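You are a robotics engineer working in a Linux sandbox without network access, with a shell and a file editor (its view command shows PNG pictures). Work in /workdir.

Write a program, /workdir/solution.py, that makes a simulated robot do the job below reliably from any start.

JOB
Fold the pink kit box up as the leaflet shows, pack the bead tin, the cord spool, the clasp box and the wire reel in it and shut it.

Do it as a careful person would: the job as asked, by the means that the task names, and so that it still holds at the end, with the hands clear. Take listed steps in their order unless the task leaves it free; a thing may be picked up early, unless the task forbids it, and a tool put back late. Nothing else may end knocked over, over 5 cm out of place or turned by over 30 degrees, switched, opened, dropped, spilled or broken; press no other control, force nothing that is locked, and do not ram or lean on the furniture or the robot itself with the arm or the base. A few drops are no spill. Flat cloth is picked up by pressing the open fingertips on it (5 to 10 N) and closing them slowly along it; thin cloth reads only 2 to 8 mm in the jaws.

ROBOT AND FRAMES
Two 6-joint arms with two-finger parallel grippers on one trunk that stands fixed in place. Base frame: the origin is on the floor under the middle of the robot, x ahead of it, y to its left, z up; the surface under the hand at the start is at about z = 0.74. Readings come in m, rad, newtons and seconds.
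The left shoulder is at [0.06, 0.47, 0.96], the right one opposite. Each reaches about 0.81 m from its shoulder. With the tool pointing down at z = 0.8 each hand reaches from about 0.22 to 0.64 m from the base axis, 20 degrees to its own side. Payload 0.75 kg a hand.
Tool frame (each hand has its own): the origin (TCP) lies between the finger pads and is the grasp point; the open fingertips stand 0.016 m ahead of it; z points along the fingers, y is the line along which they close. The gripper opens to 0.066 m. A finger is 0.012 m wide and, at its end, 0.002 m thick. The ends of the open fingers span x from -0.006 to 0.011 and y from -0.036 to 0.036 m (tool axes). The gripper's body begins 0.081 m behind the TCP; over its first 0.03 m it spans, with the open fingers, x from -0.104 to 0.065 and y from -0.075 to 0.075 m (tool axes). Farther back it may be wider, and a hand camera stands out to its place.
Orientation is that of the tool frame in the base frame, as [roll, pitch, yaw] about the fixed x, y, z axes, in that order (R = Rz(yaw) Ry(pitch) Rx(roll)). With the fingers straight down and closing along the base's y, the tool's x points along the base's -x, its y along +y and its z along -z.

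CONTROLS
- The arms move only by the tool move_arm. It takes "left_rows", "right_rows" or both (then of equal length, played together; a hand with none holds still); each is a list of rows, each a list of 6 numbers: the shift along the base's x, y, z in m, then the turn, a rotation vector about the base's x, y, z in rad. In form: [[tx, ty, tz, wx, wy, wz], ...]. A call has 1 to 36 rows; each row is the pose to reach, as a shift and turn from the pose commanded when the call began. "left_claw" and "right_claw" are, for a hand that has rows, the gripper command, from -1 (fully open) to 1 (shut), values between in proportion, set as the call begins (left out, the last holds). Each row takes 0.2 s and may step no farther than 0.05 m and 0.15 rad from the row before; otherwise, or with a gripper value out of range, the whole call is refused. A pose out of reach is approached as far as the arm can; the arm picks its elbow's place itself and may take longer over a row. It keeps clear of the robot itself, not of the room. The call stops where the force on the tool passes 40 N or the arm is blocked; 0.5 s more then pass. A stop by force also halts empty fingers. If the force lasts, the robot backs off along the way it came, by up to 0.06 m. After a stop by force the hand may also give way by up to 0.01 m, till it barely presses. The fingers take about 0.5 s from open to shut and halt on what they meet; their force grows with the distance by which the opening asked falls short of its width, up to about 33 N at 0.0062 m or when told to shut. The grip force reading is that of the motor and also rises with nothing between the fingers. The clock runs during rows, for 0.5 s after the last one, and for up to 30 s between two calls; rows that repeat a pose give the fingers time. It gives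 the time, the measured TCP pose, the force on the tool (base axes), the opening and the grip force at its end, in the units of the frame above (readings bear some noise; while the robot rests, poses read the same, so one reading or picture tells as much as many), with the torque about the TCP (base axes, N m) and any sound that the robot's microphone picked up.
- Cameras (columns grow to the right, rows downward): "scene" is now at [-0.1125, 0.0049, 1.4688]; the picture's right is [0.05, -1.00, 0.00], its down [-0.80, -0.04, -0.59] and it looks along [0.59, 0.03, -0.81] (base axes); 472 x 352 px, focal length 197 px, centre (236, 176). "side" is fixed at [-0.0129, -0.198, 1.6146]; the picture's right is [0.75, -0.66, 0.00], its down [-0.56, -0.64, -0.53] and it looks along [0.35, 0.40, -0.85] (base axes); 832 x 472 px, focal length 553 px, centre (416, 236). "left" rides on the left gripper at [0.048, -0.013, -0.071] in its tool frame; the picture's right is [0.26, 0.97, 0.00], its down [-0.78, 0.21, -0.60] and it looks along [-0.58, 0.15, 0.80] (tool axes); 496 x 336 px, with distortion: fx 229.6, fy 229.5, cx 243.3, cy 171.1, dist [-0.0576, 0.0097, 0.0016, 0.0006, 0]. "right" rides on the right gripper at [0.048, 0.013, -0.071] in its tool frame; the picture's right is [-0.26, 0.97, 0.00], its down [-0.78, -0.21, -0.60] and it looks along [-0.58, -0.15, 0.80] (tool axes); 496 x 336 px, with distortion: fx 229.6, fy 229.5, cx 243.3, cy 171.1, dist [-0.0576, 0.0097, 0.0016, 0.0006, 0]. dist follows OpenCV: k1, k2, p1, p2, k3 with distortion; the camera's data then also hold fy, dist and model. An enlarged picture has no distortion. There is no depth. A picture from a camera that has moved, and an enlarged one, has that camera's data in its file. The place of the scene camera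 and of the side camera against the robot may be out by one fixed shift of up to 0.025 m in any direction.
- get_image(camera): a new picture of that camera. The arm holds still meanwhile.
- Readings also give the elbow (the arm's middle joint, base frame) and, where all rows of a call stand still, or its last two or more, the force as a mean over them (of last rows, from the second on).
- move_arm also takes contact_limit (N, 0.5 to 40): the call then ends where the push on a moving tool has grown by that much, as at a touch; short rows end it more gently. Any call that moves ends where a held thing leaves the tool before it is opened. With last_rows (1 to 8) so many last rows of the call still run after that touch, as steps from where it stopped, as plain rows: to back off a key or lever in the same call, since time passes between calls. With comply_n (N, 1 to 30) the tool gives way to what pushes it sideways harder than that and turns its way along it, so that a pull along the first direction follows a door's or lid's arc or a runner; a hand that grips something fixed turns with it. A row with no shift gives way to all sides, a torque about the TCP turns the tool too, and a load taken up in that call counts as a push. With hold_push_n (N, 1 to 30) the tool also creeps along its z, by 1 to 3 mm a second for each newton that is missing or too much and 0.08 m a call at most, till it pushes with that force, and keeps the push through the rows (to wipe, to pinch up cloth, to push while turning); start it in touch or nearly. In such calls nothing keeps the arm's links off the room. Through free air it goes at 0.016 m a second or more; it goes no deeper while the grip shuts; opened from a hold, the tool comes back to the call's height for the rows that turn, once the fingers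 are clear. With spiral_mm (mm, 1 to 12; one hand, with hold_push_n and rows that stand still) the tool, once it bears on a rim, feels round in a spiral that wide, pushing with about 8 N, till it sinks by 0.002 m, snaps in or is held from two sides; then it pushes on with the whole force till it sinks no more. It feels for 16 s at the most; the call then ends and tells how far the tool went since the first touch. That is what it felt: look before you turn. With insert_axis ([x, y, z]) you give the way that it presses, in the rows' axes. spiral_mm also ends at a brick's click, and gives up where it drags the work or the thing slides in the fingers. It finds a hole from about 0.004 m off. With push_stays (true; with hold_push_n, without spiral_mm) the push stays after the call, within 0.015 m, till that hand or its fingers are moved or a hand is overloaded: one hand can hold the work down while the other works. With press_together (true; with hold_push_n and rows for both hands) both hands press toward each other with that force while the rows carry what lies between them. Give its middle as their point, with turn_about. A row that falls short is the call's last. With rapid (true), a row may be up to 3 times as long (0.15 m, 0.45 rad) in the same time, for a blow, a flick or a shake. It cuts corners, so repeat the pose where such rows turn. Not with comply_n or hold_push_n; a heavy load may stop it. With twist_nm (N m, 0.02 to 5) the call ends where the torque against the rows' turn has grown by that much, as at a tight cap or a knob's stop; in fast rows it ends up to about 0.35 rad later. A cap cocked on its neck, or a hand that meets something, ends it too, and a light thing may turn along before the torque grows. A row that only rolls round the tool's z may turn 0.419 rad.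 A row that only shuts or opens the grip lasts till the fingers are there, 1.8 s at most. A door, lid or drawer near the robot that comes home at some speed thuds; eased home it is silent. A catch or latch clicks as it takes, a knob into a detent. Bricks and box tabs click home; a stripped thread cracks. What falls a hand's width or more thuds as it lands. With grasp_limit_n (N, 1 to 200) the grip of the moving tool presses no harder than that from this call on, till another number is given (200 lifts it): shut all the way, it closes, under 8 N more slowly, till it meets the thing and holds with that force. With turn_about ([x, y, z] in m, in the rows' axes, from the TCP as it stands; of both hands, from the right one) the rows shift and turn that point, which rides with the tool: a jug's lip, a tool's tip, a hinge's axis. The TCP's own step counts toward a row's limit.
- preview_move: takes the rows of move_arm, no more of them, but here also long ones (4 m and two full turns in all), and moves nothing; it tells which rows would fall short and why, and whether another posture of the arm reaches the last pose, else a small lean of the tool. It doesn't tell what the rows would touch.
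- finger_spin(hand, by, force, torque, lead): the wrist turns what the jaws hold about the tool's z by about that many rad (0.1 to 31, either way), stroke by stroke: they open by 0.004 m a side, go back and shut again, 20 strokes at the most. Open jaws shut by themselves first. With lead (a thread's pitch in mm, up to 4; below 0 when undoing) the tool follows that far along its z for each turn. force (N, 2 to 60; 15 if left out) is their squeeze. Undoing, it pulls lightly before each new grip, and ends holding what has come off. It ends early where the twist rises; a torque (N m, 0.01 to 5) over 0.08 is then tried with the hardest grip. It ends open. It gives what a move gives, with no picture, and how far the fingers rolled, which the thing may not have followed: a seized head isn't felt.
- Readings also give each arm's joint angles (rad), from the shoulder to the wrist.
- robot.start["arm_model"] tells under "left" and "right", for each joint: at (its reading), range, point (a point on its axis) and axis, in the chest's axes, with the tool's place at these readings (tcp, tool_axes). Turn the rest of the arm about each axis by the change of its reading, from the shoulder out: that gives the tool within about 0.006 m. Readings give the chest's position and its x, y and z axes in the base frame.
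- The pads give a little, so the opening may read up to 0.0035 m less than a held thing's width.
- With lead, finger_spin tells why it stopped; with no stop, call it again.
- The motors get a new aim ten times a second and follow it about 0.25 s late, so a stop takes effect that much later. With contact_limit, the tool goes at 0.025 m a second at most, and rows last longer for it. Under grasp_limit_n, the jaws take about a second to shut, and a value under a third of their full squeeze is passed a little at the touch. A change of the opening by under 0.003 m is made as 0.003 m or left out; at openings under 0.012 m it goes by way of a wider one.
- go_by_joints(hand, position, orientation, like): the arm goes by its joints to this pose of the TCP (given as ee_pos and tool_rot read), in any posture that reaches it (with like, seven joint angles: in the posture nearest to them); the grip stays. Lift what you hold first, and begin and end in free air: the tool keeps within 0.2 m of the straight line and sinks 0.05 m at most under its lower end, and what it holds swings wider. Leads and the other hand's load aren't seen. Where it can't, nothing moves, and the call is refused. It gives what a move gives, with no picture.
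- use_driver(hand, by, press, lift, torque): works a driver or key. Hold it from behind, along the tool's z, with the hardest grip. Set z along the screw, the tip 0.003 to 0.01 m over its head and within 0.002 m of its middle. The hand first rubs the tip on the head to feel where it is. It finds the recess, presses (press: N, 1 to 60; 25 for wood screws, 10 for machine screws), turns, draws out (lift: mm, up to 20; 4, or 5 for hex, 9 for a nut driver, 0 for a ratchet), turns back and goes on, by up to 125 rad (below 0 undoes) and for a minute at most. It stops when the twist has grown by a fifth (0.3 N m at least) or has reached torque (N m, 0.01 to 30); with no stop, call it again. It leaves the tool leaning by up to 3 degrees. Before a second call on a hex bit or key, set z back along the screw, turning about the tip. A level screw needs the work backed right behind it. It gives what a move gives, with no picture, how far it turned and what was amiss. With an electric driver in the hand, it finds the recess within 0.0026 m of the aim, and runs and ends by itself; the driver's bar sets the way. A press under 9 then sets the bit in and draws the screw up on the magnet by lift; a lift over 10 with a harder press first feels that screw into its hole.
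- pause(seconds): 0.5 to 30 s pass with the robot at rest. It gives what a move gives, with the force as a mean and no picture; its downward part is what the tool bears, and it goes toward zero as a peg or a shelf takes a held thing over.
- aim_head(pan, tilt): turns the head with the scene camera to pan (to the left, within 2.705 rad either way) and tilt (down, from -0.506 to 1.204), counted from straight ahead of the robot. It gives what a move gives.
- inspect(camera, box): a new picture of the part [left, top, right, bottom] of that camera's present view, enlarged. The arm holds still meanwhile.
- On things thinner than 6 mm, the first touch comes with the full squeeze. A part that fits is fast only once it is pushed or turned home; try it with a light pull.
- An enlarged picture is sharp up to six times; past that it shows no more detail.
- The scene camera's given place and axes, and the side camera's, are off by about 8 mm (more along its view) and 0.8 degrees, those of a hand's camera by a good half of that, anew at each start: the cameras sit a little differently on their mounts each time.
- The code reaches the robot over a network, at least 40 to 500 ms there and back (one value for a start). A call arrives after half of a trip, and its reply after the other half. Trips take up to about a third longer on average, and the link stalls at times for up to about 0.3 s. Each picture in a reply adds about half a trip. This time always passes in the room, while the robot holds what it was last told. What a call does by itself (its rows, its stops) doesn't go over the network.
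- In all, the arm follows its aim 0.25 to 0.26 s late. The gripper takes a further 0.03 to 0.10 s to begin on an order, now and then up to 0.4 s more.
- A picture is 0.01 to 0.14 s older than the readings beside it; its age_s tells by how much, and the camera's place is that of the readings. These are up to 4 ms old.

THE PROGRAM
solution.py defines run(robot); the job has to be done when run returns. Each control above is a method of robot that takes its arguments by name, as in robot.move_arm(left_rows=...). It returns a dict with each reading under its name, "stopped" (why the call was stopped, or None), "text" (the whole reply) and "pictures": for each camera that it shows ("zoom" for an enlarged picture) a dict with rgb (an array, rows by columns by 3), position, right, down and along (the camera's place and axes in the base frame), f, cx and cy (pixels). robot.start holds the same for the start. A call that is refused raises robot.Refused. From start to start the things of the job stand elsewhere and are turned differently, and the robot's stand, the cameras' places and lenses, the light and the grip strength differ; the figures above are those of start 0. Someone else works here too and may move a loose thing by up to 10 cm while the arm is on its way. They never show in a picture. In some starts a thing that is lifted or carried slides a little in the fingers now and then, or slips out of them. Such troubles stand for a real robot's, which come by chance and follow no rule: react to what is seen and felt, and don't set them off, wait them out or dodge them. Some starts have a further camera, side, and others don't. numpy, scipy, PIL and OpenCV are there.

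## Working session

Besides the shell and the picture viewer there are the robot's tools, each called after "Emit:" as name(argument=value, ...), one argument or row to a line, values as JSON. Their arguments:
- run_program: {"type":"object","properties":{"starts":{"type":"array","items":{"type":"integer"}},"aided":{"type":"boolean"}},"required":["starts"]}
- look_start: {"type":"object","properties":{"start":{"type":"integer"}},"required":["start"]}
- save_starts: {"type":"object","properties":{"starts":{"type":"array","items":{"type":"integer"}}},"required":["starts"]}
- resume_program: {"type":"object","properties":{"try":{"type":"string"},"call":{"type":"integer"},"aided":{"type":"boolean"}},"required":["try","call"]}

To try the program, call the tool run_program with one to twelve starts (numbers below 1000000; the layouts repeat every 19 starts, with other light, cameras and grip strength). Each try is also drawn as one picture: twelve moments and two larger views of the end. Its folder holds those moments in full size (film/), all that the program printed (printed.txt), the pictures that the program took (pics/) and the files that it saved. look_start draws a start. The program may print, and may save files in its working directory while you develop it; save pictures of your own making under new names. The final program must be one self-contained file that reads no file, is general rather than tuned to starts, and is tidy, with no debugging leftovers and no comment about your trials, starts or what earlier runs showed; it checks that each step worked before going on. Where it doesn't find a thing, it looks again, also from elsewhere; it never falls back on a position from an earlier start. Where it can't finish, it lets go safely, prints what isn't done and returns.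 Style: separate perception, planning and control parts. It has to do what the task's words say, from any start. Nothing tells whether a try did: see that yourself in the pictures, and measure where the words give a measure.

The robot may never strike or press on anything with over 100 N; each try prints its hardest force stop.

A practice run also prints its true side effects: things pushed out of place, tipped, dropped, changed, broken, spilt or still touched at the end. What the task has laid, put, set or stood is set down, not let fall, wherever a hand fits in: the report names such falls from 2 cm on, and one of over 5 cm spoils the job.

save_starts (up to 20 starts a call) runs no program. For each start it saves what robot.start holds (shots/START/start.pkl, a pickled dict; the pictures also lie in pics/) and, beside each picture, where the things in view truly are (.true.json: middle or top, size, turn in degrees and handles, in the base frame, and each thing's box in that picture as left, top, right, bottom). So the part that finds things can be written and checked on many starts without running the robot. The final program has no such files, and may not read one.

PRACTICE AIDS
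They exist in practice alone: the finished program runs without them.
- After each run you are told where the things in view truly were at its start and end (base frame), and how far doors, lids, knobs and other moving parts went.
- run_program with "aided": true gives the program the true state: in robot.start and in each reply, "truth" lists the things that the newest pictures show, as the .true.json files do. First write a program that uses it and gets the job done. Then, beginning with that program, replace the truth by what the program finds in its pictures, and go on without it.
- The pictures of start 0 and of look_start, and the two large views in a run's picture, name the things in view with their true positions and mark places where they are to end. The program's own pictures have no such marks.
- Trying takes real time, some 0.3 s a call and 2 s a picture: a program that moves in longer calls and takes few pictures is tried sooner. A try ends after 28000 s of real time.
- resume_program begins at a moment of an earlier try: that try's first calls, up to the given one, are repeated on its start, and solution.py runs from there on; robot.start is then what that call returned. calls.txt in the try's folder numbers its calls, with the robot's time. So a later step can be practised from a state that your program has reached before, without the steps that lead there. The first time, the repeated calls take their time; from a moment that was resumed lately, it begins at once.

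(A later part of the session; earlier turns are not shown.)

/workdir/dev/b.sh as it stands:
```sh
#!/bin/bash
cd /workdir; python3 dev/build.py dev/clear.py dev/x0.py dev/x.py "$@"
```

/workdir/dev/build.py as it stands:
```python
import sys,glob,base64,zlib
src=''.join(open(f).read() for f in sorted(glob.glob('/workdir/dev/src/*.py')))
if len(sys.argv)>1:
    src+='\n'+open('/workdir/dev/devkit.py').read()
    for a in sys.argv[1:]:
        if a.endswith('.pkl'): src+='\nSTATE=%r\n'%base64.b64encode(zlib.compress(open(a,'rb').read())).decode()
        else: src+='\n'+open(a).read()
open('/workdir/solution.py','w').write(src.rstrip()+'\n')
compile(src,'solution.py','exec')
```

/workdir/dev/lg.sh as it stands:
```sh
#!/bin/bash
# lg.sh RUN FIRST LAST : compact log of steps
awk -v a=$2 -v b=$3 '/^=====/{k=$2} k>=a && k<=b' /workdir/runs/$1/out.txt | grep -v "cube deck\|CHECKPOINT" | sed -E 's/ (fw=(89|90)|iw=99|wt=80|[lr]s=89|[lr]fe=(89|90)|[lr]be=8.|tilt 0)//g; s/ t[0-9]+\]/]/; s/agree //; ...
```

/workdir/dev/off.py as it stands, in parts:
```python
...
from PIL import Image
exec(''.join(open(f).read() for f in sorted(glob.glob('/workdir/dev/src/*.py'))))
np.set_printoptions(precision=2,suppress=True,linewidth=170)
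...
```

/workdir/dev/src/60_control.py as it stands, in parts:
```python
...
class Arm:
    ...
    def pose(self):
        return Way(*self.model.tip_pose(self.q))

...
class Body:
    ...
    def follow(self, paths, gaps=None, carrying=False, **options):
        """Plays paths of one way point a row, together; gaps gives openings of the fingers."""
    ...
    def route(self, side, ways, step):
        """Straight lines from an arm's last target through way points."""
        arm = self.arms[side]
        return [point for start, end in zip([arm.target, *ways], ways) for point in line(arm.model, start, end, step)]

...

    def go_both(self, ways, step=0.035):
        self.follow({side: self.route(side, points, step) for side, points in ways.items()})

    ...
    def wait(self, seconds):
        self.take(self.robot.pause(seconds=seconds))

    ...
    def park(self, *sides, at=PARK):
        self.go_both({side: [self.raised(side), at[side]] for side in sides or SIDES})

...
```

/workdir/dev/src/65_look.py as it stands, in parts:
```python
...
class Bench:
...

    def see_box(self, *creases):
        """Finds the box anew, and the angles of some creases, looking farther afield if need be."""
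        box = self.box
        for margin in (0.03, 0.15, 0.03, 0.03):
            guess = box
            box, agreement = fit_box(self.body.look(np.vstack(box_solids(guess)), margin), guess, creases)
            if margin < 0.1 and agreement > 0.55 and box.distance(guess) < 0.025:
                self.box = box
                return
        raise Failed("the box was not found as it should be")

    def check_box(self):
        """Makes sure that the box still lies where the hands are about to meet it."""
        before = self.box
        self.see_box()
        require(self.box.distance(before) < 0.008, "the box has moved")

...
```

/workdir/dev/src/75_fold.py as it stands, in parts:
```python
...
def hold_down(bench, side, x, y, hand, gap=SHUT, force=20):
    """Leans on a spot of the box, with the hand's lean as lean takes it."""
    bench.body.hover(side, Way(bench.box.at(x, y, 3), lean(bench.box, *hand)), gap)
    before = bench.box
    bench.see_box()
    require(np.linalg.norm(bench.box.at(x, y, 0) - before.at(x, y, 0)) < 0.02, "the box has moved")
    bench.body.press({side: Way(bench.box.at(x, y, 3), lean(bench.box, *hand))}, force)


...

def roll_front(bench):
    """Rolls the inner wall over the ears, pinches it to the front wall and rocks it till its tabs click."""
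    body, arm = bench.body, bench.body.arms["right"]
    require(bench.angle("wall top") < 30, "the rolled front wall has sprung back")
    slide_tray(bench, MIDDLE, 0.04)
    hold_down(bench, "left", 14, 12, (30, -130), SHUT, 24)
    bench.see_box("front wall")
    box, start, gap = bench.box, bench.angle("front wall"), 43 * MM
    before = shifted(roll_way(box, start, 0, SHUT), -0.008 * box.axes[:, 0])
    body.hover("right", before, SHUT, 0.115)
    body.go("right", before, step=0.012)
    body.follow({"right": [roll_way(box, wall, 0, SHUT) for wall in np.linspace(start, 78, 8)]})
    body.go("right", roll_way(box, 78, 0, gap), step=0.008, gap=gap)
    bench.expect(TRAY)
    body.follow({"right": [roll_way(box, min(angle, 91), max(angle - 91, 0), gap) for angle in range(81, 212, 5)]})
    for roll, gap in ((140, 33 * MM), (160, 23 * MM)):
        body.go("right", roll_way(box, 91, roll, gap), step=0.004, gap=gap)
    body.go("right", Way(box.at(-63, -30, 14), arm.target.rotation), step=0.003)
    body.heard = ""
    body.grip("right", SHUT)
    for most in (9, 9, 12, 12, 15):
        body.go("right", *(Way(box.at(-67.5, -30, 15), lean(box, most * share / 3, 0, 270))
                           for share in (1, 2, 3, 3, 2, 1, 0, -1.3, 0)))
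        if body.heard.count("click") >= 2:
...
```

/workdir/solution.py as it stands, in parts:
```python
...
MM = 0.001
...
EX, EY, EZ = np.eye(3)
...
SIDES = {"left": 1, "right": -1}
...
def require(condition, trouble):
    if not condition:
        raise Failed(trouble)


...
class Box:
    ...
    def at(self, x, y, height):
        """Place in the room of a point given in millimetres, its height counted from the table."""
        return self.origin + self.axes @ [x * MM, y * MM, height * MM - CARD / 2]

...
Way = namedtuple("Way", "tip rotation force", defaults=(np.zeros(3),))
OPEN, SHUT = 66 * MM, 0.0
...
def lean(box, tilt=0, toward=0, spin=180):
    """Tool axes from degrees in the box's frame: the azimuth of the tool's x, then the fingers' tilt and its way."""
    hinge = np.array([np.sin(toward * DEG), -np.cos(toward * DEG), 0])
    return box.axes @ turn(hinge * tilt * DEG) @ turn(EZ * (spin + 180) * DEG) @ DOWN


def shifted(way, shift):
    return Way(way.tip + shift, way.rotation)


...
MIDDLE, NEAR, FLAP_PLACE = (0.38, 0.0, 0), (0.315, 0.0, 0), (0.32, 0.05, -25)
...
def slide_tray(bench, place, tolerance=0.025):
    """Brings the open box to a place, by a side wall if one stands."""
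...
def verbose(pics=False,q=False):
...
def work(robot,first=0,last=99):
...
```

```bash
cd /workdir; dev/lg.sh 075_start14 7 8 130 | head -40
```

```text
===== 7 fold the right side up [135]
box 416 -18 -2.0 0.80 err [ 1.4 -2.1] -0.0 [137] 
grip left 0.0 [145]
PRINT Trouble trying to fold the right side up: the ear was missed [145]
box 422 -20 -3.6 0.79 rs:3 err [ 0.9 -0.4] 0.1 [152] 
box 422 -21 -3.6 0.79 err [ 0.9 -1.4] -0.1 [154] 
grip left 33.9 [158]
box 421 -25 -5.8 0.56 err [ 5.4 -1.3] 0.2 [168] lfe=1 ls=1 tilt 5
press left z2.2
box 417 -23 -6.9 0.79 rs:14 err [ 1.6 -0.5] -0.5 [173] lfe=1 ls=1 rs=18
box 417 -21 -6.5 0.80 rs:86 err [1.6 0.7] 0.2 [182] lfe=1 ls=1 rbe=-18 rfe=-18 rs=88
===== 8 fold the left side up [182]
box 417 -21 -6.3 0.82 err [1.7 0.5] 0.3 [184] lfe=1 ls=1 rbe=-18 rfe=-18 rs=88
grip right 2.0 [186]
box 418 -66 1.2 0.74 err [ 2.2 -1.8] -0.0 [192] rbe=-18 rfe=-18 rs=82
box 418 -65 1.2 0.77 err [ 2.2 -0.5] 0.1 [194] lfe=1 ls=1 rbe=-18 rfe=-18 rs=82
grip right 2.1 [196]
box 422 -64 1.0 0.51 err [6. 0.] 0.4 [206] lfe=1 ls=1 rbe=-18 rfe=-18 rs=86 tilt 5
box 421 -64 1.1 0.45 err [ 4.8 -0. ] 0.8 [207] lfe=1 ls=1 rbe=-18 rfe=-18 rs=86 tilt 5
box 422 -64 1.1 0.50 err [5.8 0.4] 0.8 [208] lfe=1 ls=1 rbe=-18 rfe=-18 rs=86 tilt 5
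box 422 -64 1.0 0.50 err [ 5.8 -0. ] 0.6 [209] lfe=1 ls=1 rbe=-18 rfe=-18 rs=86 tilt 5
PRINT Trouble trying to fold the left side up: the box was not found as it should be [209]
box 414 -37 -0.8 0.81 ls:4 err [ 1.5 -0.4] 0.2 [216] rbe=-18 rfe=-16 rs=86
box 415 -37 -0.6 0.75 ls:4 err [ 1.9 -0.4] 0.4 [217] rbe=-18 rfe=-16 rs=86
box 414 -37 -0.9 0.81 ls:4 err [ 1.3 -0.4] 0.1 [218] rbe=-18 rfe=-16 rs=86
box 414 -36 -0.7 0.83 err [1.6 0.2] 0.2 [220] rbe=-18 rfe=-16 rs=86
grip right 2.0 [222]
box 418 -64 1.0 0.75 err [ 1.4 -1.6] 0.1 [228] rbe=-18 rfe=-16 rs=82
box 418 -63 1.1 0.77 err [ 1.6 -0.6] 0.2 [230] rbe=-18 rfe=-16 rs=82
grip right 2.0 [232]
box 425 -66 0.9 0.48 err [4.6 0.1] 0.3 [242] rbe=-18 rfe=-16 rs=84 tilt 4
box 424 -66 1.0 0.43 err [ 4. -0.3] 0.5 [243] rbe=-18 rfe=-16 rs=84 tilt 4
box 424 -66 0.9 0.48 err [ 4.4 -0.3] 0.3 [244] rbe=-18 rfe=-16 rs=84 tilt 5
box 424 -66 0.9 0.48 err [ 4.4 -0.3] 0.3 [245] rbe=-18 rfe=-16 rs=84 tilt 5
PRINT Trouble trying to fold the left side up: the box was not found as it should be [245]
box 416 -40 -0.6 0.80 ls:4 err [ 1.2 -1. ] 0.0 [252] rbe=-18 rfe=-16 rs=84
box 417 -40 -0.5 0.73 ls:7 err [ 1.6 -1. ] 0.2 [253] rbe=-18 rfe=-16 rs=84
box 416 -40 -0.6 0.80 ls:4 err [ 1.2 -1. ] 0.0 [254] rbe=-18 rfe=-16 rs=84
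box 417 -39 -0.5 0.82 err [ 1.6 -0.1] 0.2 [256] rbe=-18 rfe=-16 rs=84
grip right 2.1 [258]
```

```bash
cd /workdir; cat > /tmp/p.py <<'E'
def sub(f,a,b):
    f='/workdir/dev/src/'+f;s=open(f).read();assert s.count(a)==1,(f,a,s.count(a));open(f,'w').write(s.replace(a,b))
sub('65_look.py','def see_box(self, *creases):','def see_box(self, *creases, least=0.55):')
sub('65_look.py','agreement > 0.55 and','agreement > least and')
sub('75_fold.py','''    """Leans on a spot of the box, with the hand's lean as lean takes it."""''','''    """Leans on a spot of the box, which may lie tilted on the other hand's fingertip; hand is as lean takes it."""''')
sub('75_fold.py','''    before = bench.box
    bench.see_box()
''','''    before = bench.box
    bench.see_box(least=0.35)
''')
sub('75_fold.py','''def roll_front(bench):''','''def square_sides(bench):
    """Pushes both side walls upright, so that they stop the front wall before it can lever the ears in."""
    def ways(y):
        return {side: [Way(bench.box.at(0, y * sign, 37), lean(bench.box, 30, -90 * sign))]
                for side, sign in SIDES.items()}
    body = bench.body
    above = {side: [shifted(way, 0.04 * EZ)] for side, (way,) in ways(112).items()}
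    body.go_both(above, gap=SHUT)
    bench.check_box()
    body.go_both(ways(112), step=0.014)
    body.go_both(ways(84), step=0.004)
    body.wait(3)
    body.go_both(ways(105), step=0.007)
    body.park("right")


def roll_front(bench):''')
sub('75_fold.py','''    slide_tray(bench, MIDDLE, 0.04)
''','''    slide_tray(bench, MIDDLE, 0.04)
    square_sides(bench)
''')
sub('75_fold.py','''    bench.see_box("front wall")
''','''    bench.see_box("front wall", "left side", "right side")
''')
sub('75_fold.py','''    for roll, gap in ((140,''','''    require(arm.pose.tip[2] - arm.target.tip[2] < 14 * MM, "the inner wall does not go down")
    for roll, gap in ((140,''')
sub('60_control.py','''    def go_both(self, ways, step=0.035):
        self.follow({side: self.route(side, points, step) for side, points in ways.items()})''','''    def go_both(self, ways, step=0.035, gap=None):
        self.follow({side: self.route(side, points, step) for side, points in ways.items()}, dict.fromkeys(ways, gap))''')
E
cp /tmp/p.py /tmp/p0.py; head -2 /tmp/p.py > dev/sub.py; python3 /tmp/p.py
cat > dev/x.py <<'E'
def main(robot):
    TRIES.append(1);verbose(True);work(robot,12,13)
E
dev/b.sh runs/075_start11/ck_12.pkl; python3 -m py_compile solution.py && echo ok
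```

```text
ok
```

Emit:
resume_program(
  try="075_start11",
  call=329,
  aided=true,
)

```text
start 11: the program ran to its end; ended at 789 s after 57 calls; force stops 0; side effects: kit board was pushed out of place; picture: runs/078_start11/film.png
truly, at the start (base frame, m): pink kit box middle [0.321, 0.228, 0.741], turned -68.0 degrees; bead tin middle [0.398, -0.135, 0.759], turned -67.0 degrees; pink kit box inside top [0.323, 0.228, 0.743], turned -68.0 degrees; cord spool middle [0.367, -0.061, 0.759], turned -67.0 degrees; clasp box middle [0.293, -0.092, 0.759], turned -67.0 degrees; wire reel middle [0.324, -0.166, 0.758], turned -67.0 degrees; goods board middle [0.345, -0.113, 0.745], turned -67.0 degrees; pink kit box right side middle [0.362, 0.125, 0.741], turned to 0.0 degrees (shut 90.0, open 0.0); pink kit box right front ear middle [0.271, 0.089, 0.741], turned to -0.0 degrees (shut 90.0, open 0.0); pink kit box front wall middle [0.233, 0.193, 0.741], turned to -0.0 degrees (shut 90.0, open 0.0); pink kit box wall top middle [0.208, 0.183, 0.741], turned to -0.0 degrees (shut 90.0, open 0.0); pink kit box right back ear middle [0.45, 0.16, 0.741], turned to 0.0 degrees (shut 90.0, open 0.0); pink kit box back wall middle [0.41, 0.263, 0.741], turned to -0.0 degrees (shut 90.0, open 0.0); pink kit box inner wall middle [0.183, 0.173, 0.741], turned to 0.0 degrees (shut 90.0, open 0.0); pink kit box left side middle [0.281, 0.33, 0.741], turned to 0.0 degrees (shut 90.0, open 0.0); pink kit box left front ear middle [0.19, 0.294, 0.741], turned to -0.0 degrees (shut 90.0, open 0.0)
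truly, at the end (base frame, m): pink kit box middle [0.383, 0.007, 0.742], turned -91.0 degrees; bead tin middle [0.457, -0.401, 0.759], turned -68.0 degrees; pink kit box inside top [0.385, 0.007, 0.743], turned -91.0 degrees; cord spool middle [0.427, -0.327, 0.759], turned -68.0 degrees; clasp box middle [0.353, -0.358, 0.759], turned -68.0 degrees; wire reel middle [0.383, -0.431, 0.758], turned -68.0 degrees; goods board middle [0.405, -0.379, 0.745], turned -68.0 degrees; pink kit box left front ear middle [0.316, 0.066, 0.766], turned to 89.6 degrees (shut 90.0, open 0.0); pink kit box left side middle [0.385, 0.094, 0.765], turned to 88.7 degrees (shut 90.0, open 0.0); pink kit box right side middle [0.382, -0.08, 0.765], turned to 88.7 degrees (shut 90.0, open 0.0); pink kit box wall top middle [0.315, 0.008, 0.789], turned to 80.3 degrees (shut 90.0, open 0.0); pink kit box right front ear middle [0.314, -0.05, 0.766], turned to 89.6 degrees (shut 90.0, open 0.0); pink kit box front wall middle [0.312, 0.008, 0.765], turned to 89.5 degrees (shut 90.0, open 0.0); pink kit box inner wall middle [0.319, 0.008, 0.767], turned to 98.7 degrees (shut 90.0, open 0.0); pink kit box left back ear middle [0.455, 0.066, 0.766], turned to 83.9 degrees (shut 90.0, open 0.0); pink kit box right back ear middle [0.451, -0.055, 0.766], turned to 89.1 degrees (shut 90.0, open 0.0)
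truly, parts that move: pink kit box right side turns from 90 (shut) to 0 (open) degrees: 0 at the start, 0 to 92 on the way, 88.7 at the end; pink kit box right front ear turns from 90 (shut) to 0 (open) degrees: -0 at the start, -0 to 94.3 on the way, 89.6 at the end; pink kit box front wall turns from 90 (shut) to 0 (open) degrees: -0 at the start, -0 to 90.7 on the way, 89.5 at the end; pink kit box wall top turns from 90 (shut) to 0 (open) degrees: -0 at the start, -0 to 98.5 on the way, 80.3 at the end; pink kit box right back ear turns from 90 (shut) to 0 (open) degrees: 0 at the start, 0 to 89.1 on the way, 89.1 at the end; pink kit box back wall turns from 90 (shut) to 0 (open) degrees: -0 at the start, -0 to -0 on the way, 0 at the end; pink kit box inner wall turns from 90 (shut) to 0 (open) degrees: 0 at the start, 0 to 108.5 on the way, 98.7 at the end; pink kit box left side turns from 90 (shut) to 0 (open) degrees: 0 at the start, 0 to 92 on the way, 88.7 at the end
DONE
```

```bash
cd /workdir; grep -v "cube deck" runs/078_start11/out.txt | sed -E 's/ [lr][bf]e=[0-9]+//g; s/ tilt 0//; s/ +/ /g; s/\[[0-9]+ t[0-9]+\]//; s/roll_front/rf/' | cut -c1-190 | grep -E "square|rf|heard"
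```

```text
 . 330 square_sides l [ 0.3 112.5 77. ] e[ 0.3 0.5 -0. ] g0 F[-4. 3. 2.] r [ -0.9 -112.2 77.1] e[-0.9 -0.2 0.1] g0 F[-4. -3. 2.]  fw=51 iw=1 ls=80 rs=82 wt=1
 . 333 square_sides l [ -1.1 112.5 37.9] e[-1.1 0.5 0.9] g0 F[0. 0. 2.] r [ -1.1 -111.9 35.4] e[-1.1 0.1 -1.6] g0 F[-0. 1. 2.]  fw=51 iw=1 ls=80 rs=82 wt=1
 . 335 square_sides l [ 1.8 87.8 35.4] e[ 1.8 3.8 -1.6] g0 F[-4. 8. 4.] r [ 2.4 -88.5 34.7] e[ 2.4 -4.5 -2.3] g0 F[-3. -7. 2.]  fw=50 iw=1 ls=92 rs=92 wt=1
 . 338 square_sides l [ 0.6 104.7 35.6] e[ 0.6 -0.3 -1.4] g0 F[ 4. -4. -3.] r [ -0.4 -105.4 36. ] e[-0.4 -0.4 -1. ] g0 F[ 4. 5. -3.]  fw=50 iw=1 ls=86 rs=88 wt=1
 . 358 rf r [-153.1 -30.9 65.4] e[-1. -0.9 -0.5] g0 F[1. 1. 2.]  fw=50 iw=1 ls=86 rs=88 wt=1
 . 360 rf r [-100.2 -29.6 86.6] e[2.9 0.4 2.9] g0 F[-4. -4. 3.]  fw=77 iw=2 ls=86 rs=88 wt=3
 . 362 rf r [-120.4 -32.4 83.2] e[ 4.2 -2.4 -0.5] g43 F[ 2. 7. -1.]  fw=78 iw=4 ls=86 rs=88 wt=4
 . 364 rf r [-61.9 -29.1 36.1] e[-1.4 0.9 1.7] g43 F[ 2. -1. 7.]  fw=91 iw=22 ls=91 rs=91 wt=98
 . 366 rf r [-63.1 -28.8 26.5] e[-1. 1.2 1.2] g34 F[4. 0. 6.]  fw=91 iw=44 ls=91 rs=91 wt=98
 . 368 rf r [-63.6 -29.5 20.7] e[2.7 0.5 1. ] g24 F[8. 5. 7.]  fw=90 iw=57 ls=91 rs=91 wt=98
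 . 370 rf r [-62.4 -28.1 17.4] e[0.6 1.9 3.4] g22 F[-5. -7. 8.]  fw=90 iw=61 ls=90 rs=91 wt=97
 . 374 rf r [-69.1 -28.1 20.7] e[-1.6 1.9 5.7] g10 F[-0. 0. 1.]  fw=90 iw=108 ls=88 rs=88 wt=73
 >> 376 heard: click, click
 . 376 rf r [-69.7 -28.2 19.1] e[-2.2 1.8 4.1] g9 F[3. 6. 1.]  fw=90 iw=100 ls=89 rs=89 wt=80
```

```bash
cd /workdir; for s in 18 15 4; do dev/lg.sh 075_start$s 13 20 110 | grep -E "lf:|lw:|bw:|l:|PRINT|>>|goods|below|clear" | sed -E 's/^box [-0-9. ]+ (0\.[0-9]+)/\1/; s/err \[[^]]*\] [-0-9.]+//'; echo; done
```

```text
0.89 lf:27  [328] l=1 lf=19
0.91 lf:63  [337]
0.90 rlw:16  [356] iw=98 llw=2 lf=61 rlw=15
0.91 rlw:88  [365] iw=98 wt=81
0.92 llw:18  [385] iw=98 llw=19 lf=61 rlw=90
0.92 llw:87  [394] iw=98 wt=81
0.90 bw:11  [423] iw=98 l=3 rlw=89 wt=81
0.88 bw:41  [430] iw=98 rlw=89 wt=81
goods (array([ 74., -403., 10.]), 0) (array([ 9., -308., 10.]), 81) (array([ 89., -323., 10.]), 0) (array([ -6
below clasp box [ 10. -309.] 0.8
goods (array([ 73., -403., 10.]), 0) (array([29., 33., 3.]), 0) (array([ 87., -324., 10.]), 0) (array([ -7., -
below cord spool [ 86. -324.] 0.84
goods (array([ 73., -403., 10.]), 0) (array([29., 33., 3.]), 0) (array([ 29., -34., 3.]), 0) (array([ -7., -38
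below wire reel [ -6. -388.] 0.99
goods (array([ 73., -402., 10.]), 0) (array([29., 33., 3.]), 0) (array([ 29., -34., 3.]), 0) (array([-24., 34.
below bead tin [ 73. -402.] 0.97
goods (array([-24., -35., 3.]), 0) (array([29., 32., 3.]), 0) (array([ 29., -34., 3.]), 0) (array([-24., 33., 
0.79 bw:41 lf:62  [507] iw=100 lf=61 wt=81
0.92 l:70 lf:59  [517] bw=90 lbe=90 llw=91 l=70 lf=61
0.89 l:80  [528] llw=90 l=82 lf=92 rlw=89
0.93 bw:86 l:93 lf:90  [537] bw=87 lbe=90 llw=90 l=93 rbe=90 rlw=89
===== 19 put the goods board back [537]
0.93 bw:86 l:93 lf:90  [550] bw=87 lbe=90 llw=90 l=93 rbe=90 rlw=89
0.93 bw:86 l:93 lf:90  [551] bw=87 lbe=90 llw=90 l=93 rbe=90 rlw=89
PRINT DONE [551]

0.91 lf:21  [362] lf=14 rbe=90
0.92 lf:63  [371] iw=98 rbe=90
0.91 rlw:13  [390] llw=2 lf=63 rbe=90 rlw=13
0.92 rlw:87  [398] iw=98 rbe=90 wt=81
0.92 llw:13  [418] iw=98 llw=14 lf=63 rbe=90 rlw=87
0.93 llw:87  [427] iw=98 rbe=90 wt=81
0.91 bw:8  [456] iw=97 l=2 rbe=90 rlw=87 wt=82
0.91 bw:43  [463] iw=97 rbe=90 rlw=87 wt=82
goods (array([ 102., -379., 10.]), 0) (array([ -1., -331., 10.]), -69) (array([ 75., -304., 10.]), 0) (array([
below cord spool [ 74. -303.] 0.87
goods (array([ 102., -379., 10.]), 0) (array([ -1., -331., 10.]), -69) (array([30., 33., 3.]), 0) (array([ 27.
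below clasp box [ -1. -331.] 0.7
goods (array([ 104., -379., 10.]), 0) (array([ 28., -34., 3.]), 0) (array([30., 33., 3.]), 0) (array([ 28., -4
below bead tin [ 104. -377.] 0.97
goods (array([-21., 32., 3.]), 0) (array([ 29., -34., 3.]), 0) (array([31., 33., 3.]), 0) (array([ 28., -405.,
below wire reel [ 27. -404.] 0.97
goods (array([-22., 32., 3.]), 0) (array([ 29., -34., 3.]), 0) (array([30., 33., 3.]), 0) (array([-23., -33., 
0.92 bw:43 lf:62  [540] lf=63 rbe=90 wt=82
0.92 l:67 lf:62  [550] bw=90 iw=98 llw=89 l=68 lf=63 rlw=87 wt=81
0.89 l:80  [561] iw=98 llw=89 l=82 lf=92 rlw=87 wt=82
0.94 bw:86 l:93 lf:90  [570] bw=88 lbe=90 llw=88 l=92 rbe=90 rlw=88 wt=82
===== 19 put the goods board back [570]
0.94 bw:86 l:93 lf:90  [598] bw=87 lbe=90 llw=88 l=93 lf=87 rbe=90 rlw=88
0.94 bw:86 l:93 lf:90  [599] bw=87 lbe=90 llw=88 l=93 lf=87 rbe=90 rlw=88
PRINT DONE [599]

0.90 lf:20  [324] lf=14
0.91 lf:65  [333]
0.91 rlw:13  [352] iw=98 llw=1 lf=65 rlw=13
0.92 rlw:89  [361] iw=98 wt=81
0.92 llw:13  [381] iw=98 llw=15 lf=65 rlw=90
0.92 llw:87  [390] iw=98 wt=81
0.90 bw:10  [419] iw=98 l=2 rlw=90 wt=81
0.91 bw:42  [426] iw=98 rlw=90 wt=81
goods (array([ 87., -393., 10.]), 0) (array([ 6., -313., 10.]), -90) (array([ 86., -313., 10.]), 0) (array([ 6
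below clasp box [ 4. -315.] 0.81
goods (array([ 87., -393., 10.]), 0) (array([30., 37., 3.]), 0) (array([ 86., -313., 10.]), 0) (array([ 6., -3
below cord spool [ 86. -315.] 0.82
goods (array([ 87., -394., 10.]), 0) (array([30., 37., 3.]), 0) (array([ 28., -32., 3.]), 0) (array([ 6., -394
below wire reel [ 5. -396.] 0.98
goods (array([ 87., -396., 10.]), 0) (array([30., 37., 3.]), 0) (array([ 27., -33., 3.]), 0) (array([-23., 35.
below bead tin [ 86. -397.] 0.99
goods (array([-20., -35., 3.]), 0) (array([29., 37., 3.]), 0) (array([ 27., -33., 3.]), 0) (array([-22., 34., 
0.92 bw:41 lf:65  [503] iw=100 lf=65 wt=81
0.91 l:68 lf:64  [513] bw=90 iw=98 lbe=90 llw=88 l=69 lf=65
0.87 l:80  [524] iw=98 llw=88 l=83 lf=92 rlw=90 wt=81
0.93 bw:86 l:93 lf:90  [533] bw=87 lbe=90 llw=88 l=93 rbe=90 rlw=89 wt=81
===== 19 put the goods board back [533]
0.93 bw:86 l:93 lf:90  [556] bw=87 lbe=90 llw=88 l=93 rbe=90 rlw=89 wt=81
0.93 bw:86 l:93 lf:90  [557] bw=87 lbe=90 llw=88 l=93 rbe=90 rlw=89 wt=81
PRINT DONE [557]
```

```bash
cd /workdir; echo 'def main(robot): work(robot)' > dev/x.py; dev/b.sh; python3 -m py_compile solution.py && echo ok; timeout 500 python3 dev/dry.py 12 2>&1 | tail -5 | cut -c1-160; dev/b.sh; tail -1 solution.py
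```

```text
ok
    ~~~~~~^^
  File "<string>", line 1527, in fold_side
  File "<string>", line 1475, in get_under
  File "<string>", line 1452, in hold_down
TypeError: dry.<locals>.<lambda>() got an unexpected keyword argument 'least'
def main(robot): work(robot)
```

```bash
cd /workdir; grep -n "see_box" dev/dry.py | cut -c1-200; sed -i -E 's/(see_box ?= ?lambda [a-z]+, ?\*[a-z]+)/\1,**k/' dev/dry.py; timeout 500 python3 dev/dry.py 12 2>&1 | tail -8 | cut -c1-160
```

```text
32:    for n in 'see_blank see_box see_ears see_board see_good_below'.split(): setattr(Bench,n,lambda s,*a:None)
                               ~~~^^^^^^^^^^^^^^^^^^^^^^^^^^^
  File "/workdir/dev/dry.py", line 38, in dry
    st.act();ok=st.check() if st.check else True
    ~~~~~~^^
  File "<string>", line 1527, in fold_side
  File "<string>", line 1475, in get_under
  File "<string>", line 1452, in hold_down
TypeError: dry.<locals>.<lambda>() got an unexpected keyword argument 'least'
```

```bash
cd /workdir; sed -i 's/lambda s,\*a:None/lambda s,*a,**k:None/' dev/dry.py; timeout 500 python3 dev/dry.py 12 2>&1 | tail -6 | cut -c1-160; tail -1 solution.py
```

```text
   !! clearance -11 right cube deck-20 call 163 press<hold_down<get_under<raise_wall
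   !! clearance -11 right cube deck-20 call 164 press<hold_down<get_under<raise_wall
   !! clearance -11 right cube deck-20 call 165 press<hold_down<get_under<raise_wall
   !! clearance -14 right cube deck-20 call 166 raise_wall<raise_front<dry
   !! clearance 2 left body stand-20 call 248 hover<get_under<fold_on_lid<fold_wing
start 12 [0. 0.] calls 391 t 978
def main(robot): work(robot)
```

Emit:
run_program(
  starts=[2,5,9,10,12,16,17,128,120,108],
  aided=true,
)

```text
start 2: the program ran to its end; ended at 1025 s after 571 calls; force stops 0; side effects: none; picture: runs/079_start2/film.png
truly, at the start (base frame, m): pink kit box middle [0.364, 0.168, 0.741], turned -76.0 degrees; bead tin middle [0.313, -0.044, 0.759], turned 61.0 degrees; pink kit box inside top [0.366, 0.168, 0.743], turned -76.0 degrees; cord spool middle [0.274, -0.114, 0.759], turned 61.0 degrees; clasp box middle [0.343, -0.153, 0.759], turned 61.0 degrees; wire reel middle [0.383, -0.084, 0.758], turned 61.0 degrees; goods board middle [0.328, -0.099, 0.745], turned 61.0 degrees; pink kit box front wall middle [0.272, 0.145, 0.741], turned to -0.0 degrees (shut 90.0, open 0.0); pink kit box right side middle [0.391, 0.061, 0.741], turned to 0.0 degrees (shut 90.0, open 0.0); pink kit box right front ear middle [0.296, 0.037, 0.741], turned to -0.0 degrees (shut 90.0, open 0.0); pink kit box wall top middle [0.246, 0.138, 0.741], turned to -0.0 degrees (shut 90.0, open 0.0); pink kit box inner wall middle [0.22, 0.132, 0.741], turned to 0.0 degrees (shut 90.0, open 0.0); pink kit box back wall middle [0.457, 0.191, 0.741], turned to -0.0 degrees (shut 90.0, open 0.0); pink kit box right back ear middle [0.483, 0.084, 0.741], turned to 0.0 degrees (shut 90.0, open 0.0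); pink kit box left side middle [0.338, 0.275, 0.741], turned to 0.0 degrees (shut 90.0, open 0.0); pink kit box left front ear middle [0.243, 0.251, 0.741], turned to -0.0 degrees (shut 90.0, open 0.0)
truly, at the end (base frame, m): pink kit box middle [0.345, 0.097, 0.741], turned 0.0 degrees; bead tin middle [0.313, 0.132, 0.752], turned 153.0 degrees; pink kit box inside top [0.345, 0.099, 0.743], turned 0.0 degrees; cord spool middle [0.311, 0.073, 0.752], turned 153.0 degrees; clasp box middle [0.377, 0.074, 0.752], turned 90.0 degrees; wire reel middle [0.38, 0.133, 0.751], turned 152.0 degrees; pink kit box left back ear middle [0.284, 0.165, 0.765], turned to 89.4 degrees (shut 90.0, open 0.0); pink kit box back wall middle [0.345, 0.17, 0.765], turned to 87.3 degrees (shut 90.0, open 0.0); pink kit box right back ear middle [0.405, 0.165, 0.765], turned to 89.4 degrees (shut 90.0, open 0.0); pink kit box lid middle [0.345, 0.104, 0.788], turned to 92.7 degrees (shut 90.0, open 0.0); pink kit box left lid wing middle [0.262, 0.101, 0.771], turned to 88.5 degrees (shut 90.0, open 0.0); pink kit box left side middle [0.258, 0.097, 0.765], turned to 89.2 degrees (shut 90.0, open 0.0); pink kit box right lid wing middle [0.428, 0.101, 0.771], turned to 87.6 degrees (shut 90.0, open 0.0); pink kit box right side middle [0.432, 0.097, 0.765], turned to 89.2 degrees (shut 90.0, open 0.0); pink kit box wall top middle [0.345, 0.028, 0.789], turned to 81.3 degrees (shut 90.0, open 0.0); pink kit box lid flap middle [0.345, 0.037, 0.769], turned to 86.9 degrees (shut 90.0, open 0.0)
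truly, parts that move: pink kit box front wall turns from 90 (shut) to 0 (open) degrees: -0 at the start, -0 to 91.5 on the way, 89.5 at the end; pink kit box right side turns from 90 (shut) to 0 (open) degrees: 0 at the start, 0 to 148.3 on the way, 89.2 at the end; pink kit box right front ear turns from 90 (shut) to 0 (open) degrees: -0 at the start, -34.7 to 153.6 on the way, 89.6 at the end; pink kit box wall top turns from 90 (shut) to 0 (open) degrees: -0 at the start, -0 to 97.9 on the way, 81.3 at the end; pink kit box inner wall turns from 90 (shut) to 0 (open) degrees: 0 at the start, 0 to 108.8 on the way, 97.7 at the end; pink kit box back wall turns from 90 (shut) to 0 (open) degrees: -0 at the start, -0.9 to 90.6 on the way, 87.3 at the end; pink kit box right back ear turns from 90 (shut) to 0 (open) degrees: 0 at the start, -34.7 to 149.1 on the way, 89.4 at the end; pink kit box left side turns from 90 (shut) to 0 (open) degrees: 0 at the start, -0.2 to 147.1 on the way, 89.2 at the end
DONE

start 5: the program ran to its end; ended at 1062 s after 598 calls; force stops 0; side effects: none; picture: runs/079_start5/film.png
truly, at the start (base frame, m): pink kit box middle [0.332, 0.147, 0.741], turned -67.0 degrees; bead tin middle [0.414, -0.033, 0.759], turned 15.0 degrees; pink kit box inside top [0.334, 0.148, 0.743], turned -67.0 degrees; cord spool middle [0.336, -0.054, 0.759], turned 15.0 degrees; clasp box middle [0.357, -0.131, 0.759], turned 15.0 degrees; wire reel middle [0.434, -0.111, 0.758], turned 15.0 degrees; goods board middle [0.385, -0.082, 0.745], turned 15.0 degrees; pink kit box right front ear middle [0.285, 0.008, 0.741], turned to -0.0 degrees (shut 90.0, open 0.0); pink kit box right side middle [0.375, 0.045, 0.741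], turned to 0.0 degrees (shut 90.0, open 0.0); pink kit box front wall middle [0.244, 0.11, 0.741], turned to -0.0 degrees (shut 90.0, open 0.0); pink kit box left side middle [0.29, 0.249, 0.741], turned to 0.0 degrees (shut 90.0, open 0.0); pink kit box back wall middle [0.42, 0.184, 0.741], turned to -0.0 degrees (shut 90.0, open 0.0); pink kit box wall top middle [0.22, 0.1, 0.741], turned to -0.0 degrees (shut 90.0, open 0.0); pink kit box left front ear middle [0.2, 0.211, 0.741], turned to -0.0 degrees (shut 90.0, open 0.0); pink kit box inner wall middle [0.195, 0.09, 0.741], turned to -0.0 degrees (shut 90.0, open 0.0); pink kit box left back ear middle [0.377, 0.285, 0.741], turned to 0.0 degrees (shut 90.0, open 0.0)
truly, at the end (base frame, m): pink kit box middle [0.34, 0.115, 0.741], turned 0.0 degrees; bead tin middle [0.311, 0.15, 0.752], turned 109.0 degrees; pink kit box inside top [0.34, 0.117, 0.743], turned 0.0 degrees; cord spool middle [0.376, 0.151, 0.752], turned 107.0 degrees; clasp box middle [0.375, 0.095, 0.752], turned 90.0 degrees; wire reel middle [0.309, 0.092, 0.751], turned 110.0 degrees; pink kit box left back ear middle [0.279, 0.184, 0.765], turned to 89.4 degrees (shut 90.0, open 0.0); pink kit box back wall middle [0.339, 0.188, 0.765], turned to 87.3 degrees (shut 90.0, open 0.0); pink kit box lid middle [0.34, 0.123, 0.788], turned to 92.7 degrees (shut 90.0, open 0.0); pink kit box left lid wing middle [0.257, 0.119, 0.771], turned to 88.5 degrees (shut 90.0, open 0.0); pink kit box right back ear middle [0.4, 0.184, 0.765], turned to 89.4 degrees (shut 90.0, open 0.0); pink kit box left side middle [0.253, 0.115, 0.765], turned to 89.2 degrees (shut 90.0, open 0.0); pink kit box right lid wing middle [0.422, 0.12, 0.771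], turned to 88.5 degrees (shut 90.0, open 0.0); pink kit box wall top middle [0.34, 0.047, 0.789], turned to 81.8 degrees (shut 90.0, open 0.0); pink kit box right side middle [0.427, 0.116, 0.765], turned to 89.2 degrees (shut 90.0, open 0.0); pink kit box lid flap middle [0.34, 0.055, 0.769], turned to 86.8 degrees (shut 90.0, open 0.0)
truly, parts that move: pink kit box right front ear turns from 90 (shut) to 0 (open) degrees: -0 at the start, -30.5 to 152.3 on the way, 89.6 at the end; pink kit box right side turns from 90 (shut) to 0 (open) degrees: 0 at the start, -0.1 to 147.3 on the way, 89.2 at the end; pink kit box front wall turns from 90 (shut) to 0 (open) degrees: -0 at the start, -0 to 90.8 on the way, 89.4 at the end; pink kit box left side turns from 90 (shut) to 0 (open) degrees: 0 at the start, -0.3 to 147.3 on the way, 89.2 at the end; pink kit box back wall turns from 90 (shut) to 0 (open) degrees: -0 at the start, -0.9 to 90.6 on the way, 87.3 at the end; pink kit box wall top turns from 90 (shut) to 0 (open) degrees: -0 at the start, -0.1 to 98.4 on the way, 81.8 at the end; pink kit box left front ear turns from 90 (shut) to 0 (open) degrees: -0 at the start, -30.7 to 159.4 on the way, 89.6 at the end; pink kit box inner wall turns from 90 (shut) to 0 (open) degrees: -0 at the start, -0 to 107.4 on the way, 97.3 at the end
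DONE

start 9: the program ran to its end; ended at 1181 s after 549 calls; force stops 0; side effects: none; picture: runs/079_start9/film.png
truly, at the start (base frame, m): pink kit box middle [0.357, 0.127, 0.741], turned -85.0 degrees; bead tin middle [0.421, -0.058, 0.759], turned 13.0 degrees; pink kit box inside top [0.359, 0.127, 0.743], turned -85.0 degrees; cord spool middle [0.343, -0.076, 0.759], turned 13.0 degrees; clasp box middle [0.361, -0.154, 0.759], turned 13.0 degrees; wire reel middle [0.439, -0.136, 0.758], turned 13.0 degrees; goods board middle [0.391, -0.106, 0.745], turned 13.0 degrees; pink kit box front wall middle [0.263, 0.119, 0.741], turned to -0.0 degrees (shut 90.0, open 0.0); pink kit box wall top middle [0.236, 0.117, 0.741], turned to -0.0 degrees (shut 90.0, open 0.0); pink kit box right front ear middle [0.27, 0.009, 0.741], turned to -0.0 degrees (shut 90.0, open 0.0); pink kit box inner wall middle [0.209, 0.114, 0.741], turned to 0.0 degrees (shut 90.0, open 0.0); pink kit box right side middle [0.367, 0.018, 0.741], turned to 0.0 degrees (shut 90.0, open 0.0); pink kit box left front ear middle [0.251, 0.229, 0.741], turned to -0.0 degrees (shut 90.0, open 0.0); pink kit box right back ear middle [0.461, 0.026, 0.741], turned to 0.0 degrees (shut 90.0, open 0.0); pink kit box left side middle [0.348, 0.237, 0.741], turned to 0.0 degrees (shut 90.0, open 0.0); pink kit box back wall middle [0.452, 0.136, 0.741], turned to -0.0 degrees (shut 90.0, open 0.0)
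truly, at the end (base frame, m): pink kit box middle [0.34, 0.091, 0.741], turned -1.0 degrees; bead tin middle [0.306, 0.123, 0.752], turned 102.0 degrees; pink kit box inside top [0.34, 0.093, 0.743], turned -1.0 degrees; cord spool middle [0.376, 0.119, 0.752], turned 102.0 degrees; clasp box middle [0.373, 0.067, 0.752], turned 88.0 degrees; wire reel middle [0.309, 0.071, 0.751], turned 103.0 degrees; pink kit box left back ear middle [0.281, 0.16, 0.765], turned to 89.4 degrees (shut 90.0, open 0.0); pink kit box back wall middle [0.341, 0.164, 0.765], turned to 87.3 degrees (shut 90.0, open 0.0); pink kit box right back ear middle [0.401, 0.159, 0.765], turned to 89.5 degrees (shut 90.0, open 0.0); pink kit box lid middle [0.34, 0.098, 0.788], turned to 93.0 degrees (shut 90.0, open 0.0); pink kit box left lid wing middle [0.258, 0.096, 0.77], turned to 88.5 degrees (shut 90.0, open 0.0); pink kit box left side middle [0.253, 0.092, 0.765], turned to 89.2 degrees (shut 90.0, open 0.0); pink kit box right lid wing middle [0.422, 0.094, 0.77], turned to 89.0 degrees (shut 90.0, open 0.0); pink kit box right side middle [0.427, 0.09, 0.765], turned to 89.2 degrees (shut 90.0, open 0.0); pink kit box wall top middle [0.339, 0.023, 0.789], turned to 82.9 degrees (shut 90.0, open 0.0); pink kit box lid flap middle [0.339, 0.03, 0.769], turned to 85.1 degrees (shut 90.0, open 0.0)
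truly, parts that move: pink kit box front wall turns from 90 (shut) to 0 (open) degrees: -0 at the start, -0 to 91 on the way, 89.5 at the end; pink kit box wall top turns from 90 (shut) to 0 (open) degrees: -0 at the start, -0 to 97.9 on the way, 82.9 at the end; pink kit box right front ear turns from 90 (shut) to 0 (open) degrees: -0 at the start, -27.9 to 153.6 on the way, 89.6 at the end; pink kit box inner wall turns from 90 (shut) to 0 (open) degrees: 0 at the start, 0 to 107.9 on the way, 97.5 at the end; pink kit box right side turns from 90 (shut) to 0 (open) degrees: 0 at the start, 0 to 146.2 on the way, 89.2 at the end; pink kit box left front ear turns from 90 (shut) to 0 (open) degrees: -0 at the start, -26.1 to 155.3 on the way, 89.6 at the end; pink kit box right back ear turns from 90 (shut) to 0 (open) degrees: 0 at the start, -27.9 to 151.9 on the way, 89.5 at the end; pink kit box left side turns from 90 (shut) to 0 (open) degrees: 0 at the start, -0.5 to 145.5 on the way, 89.2 at the end
DONE

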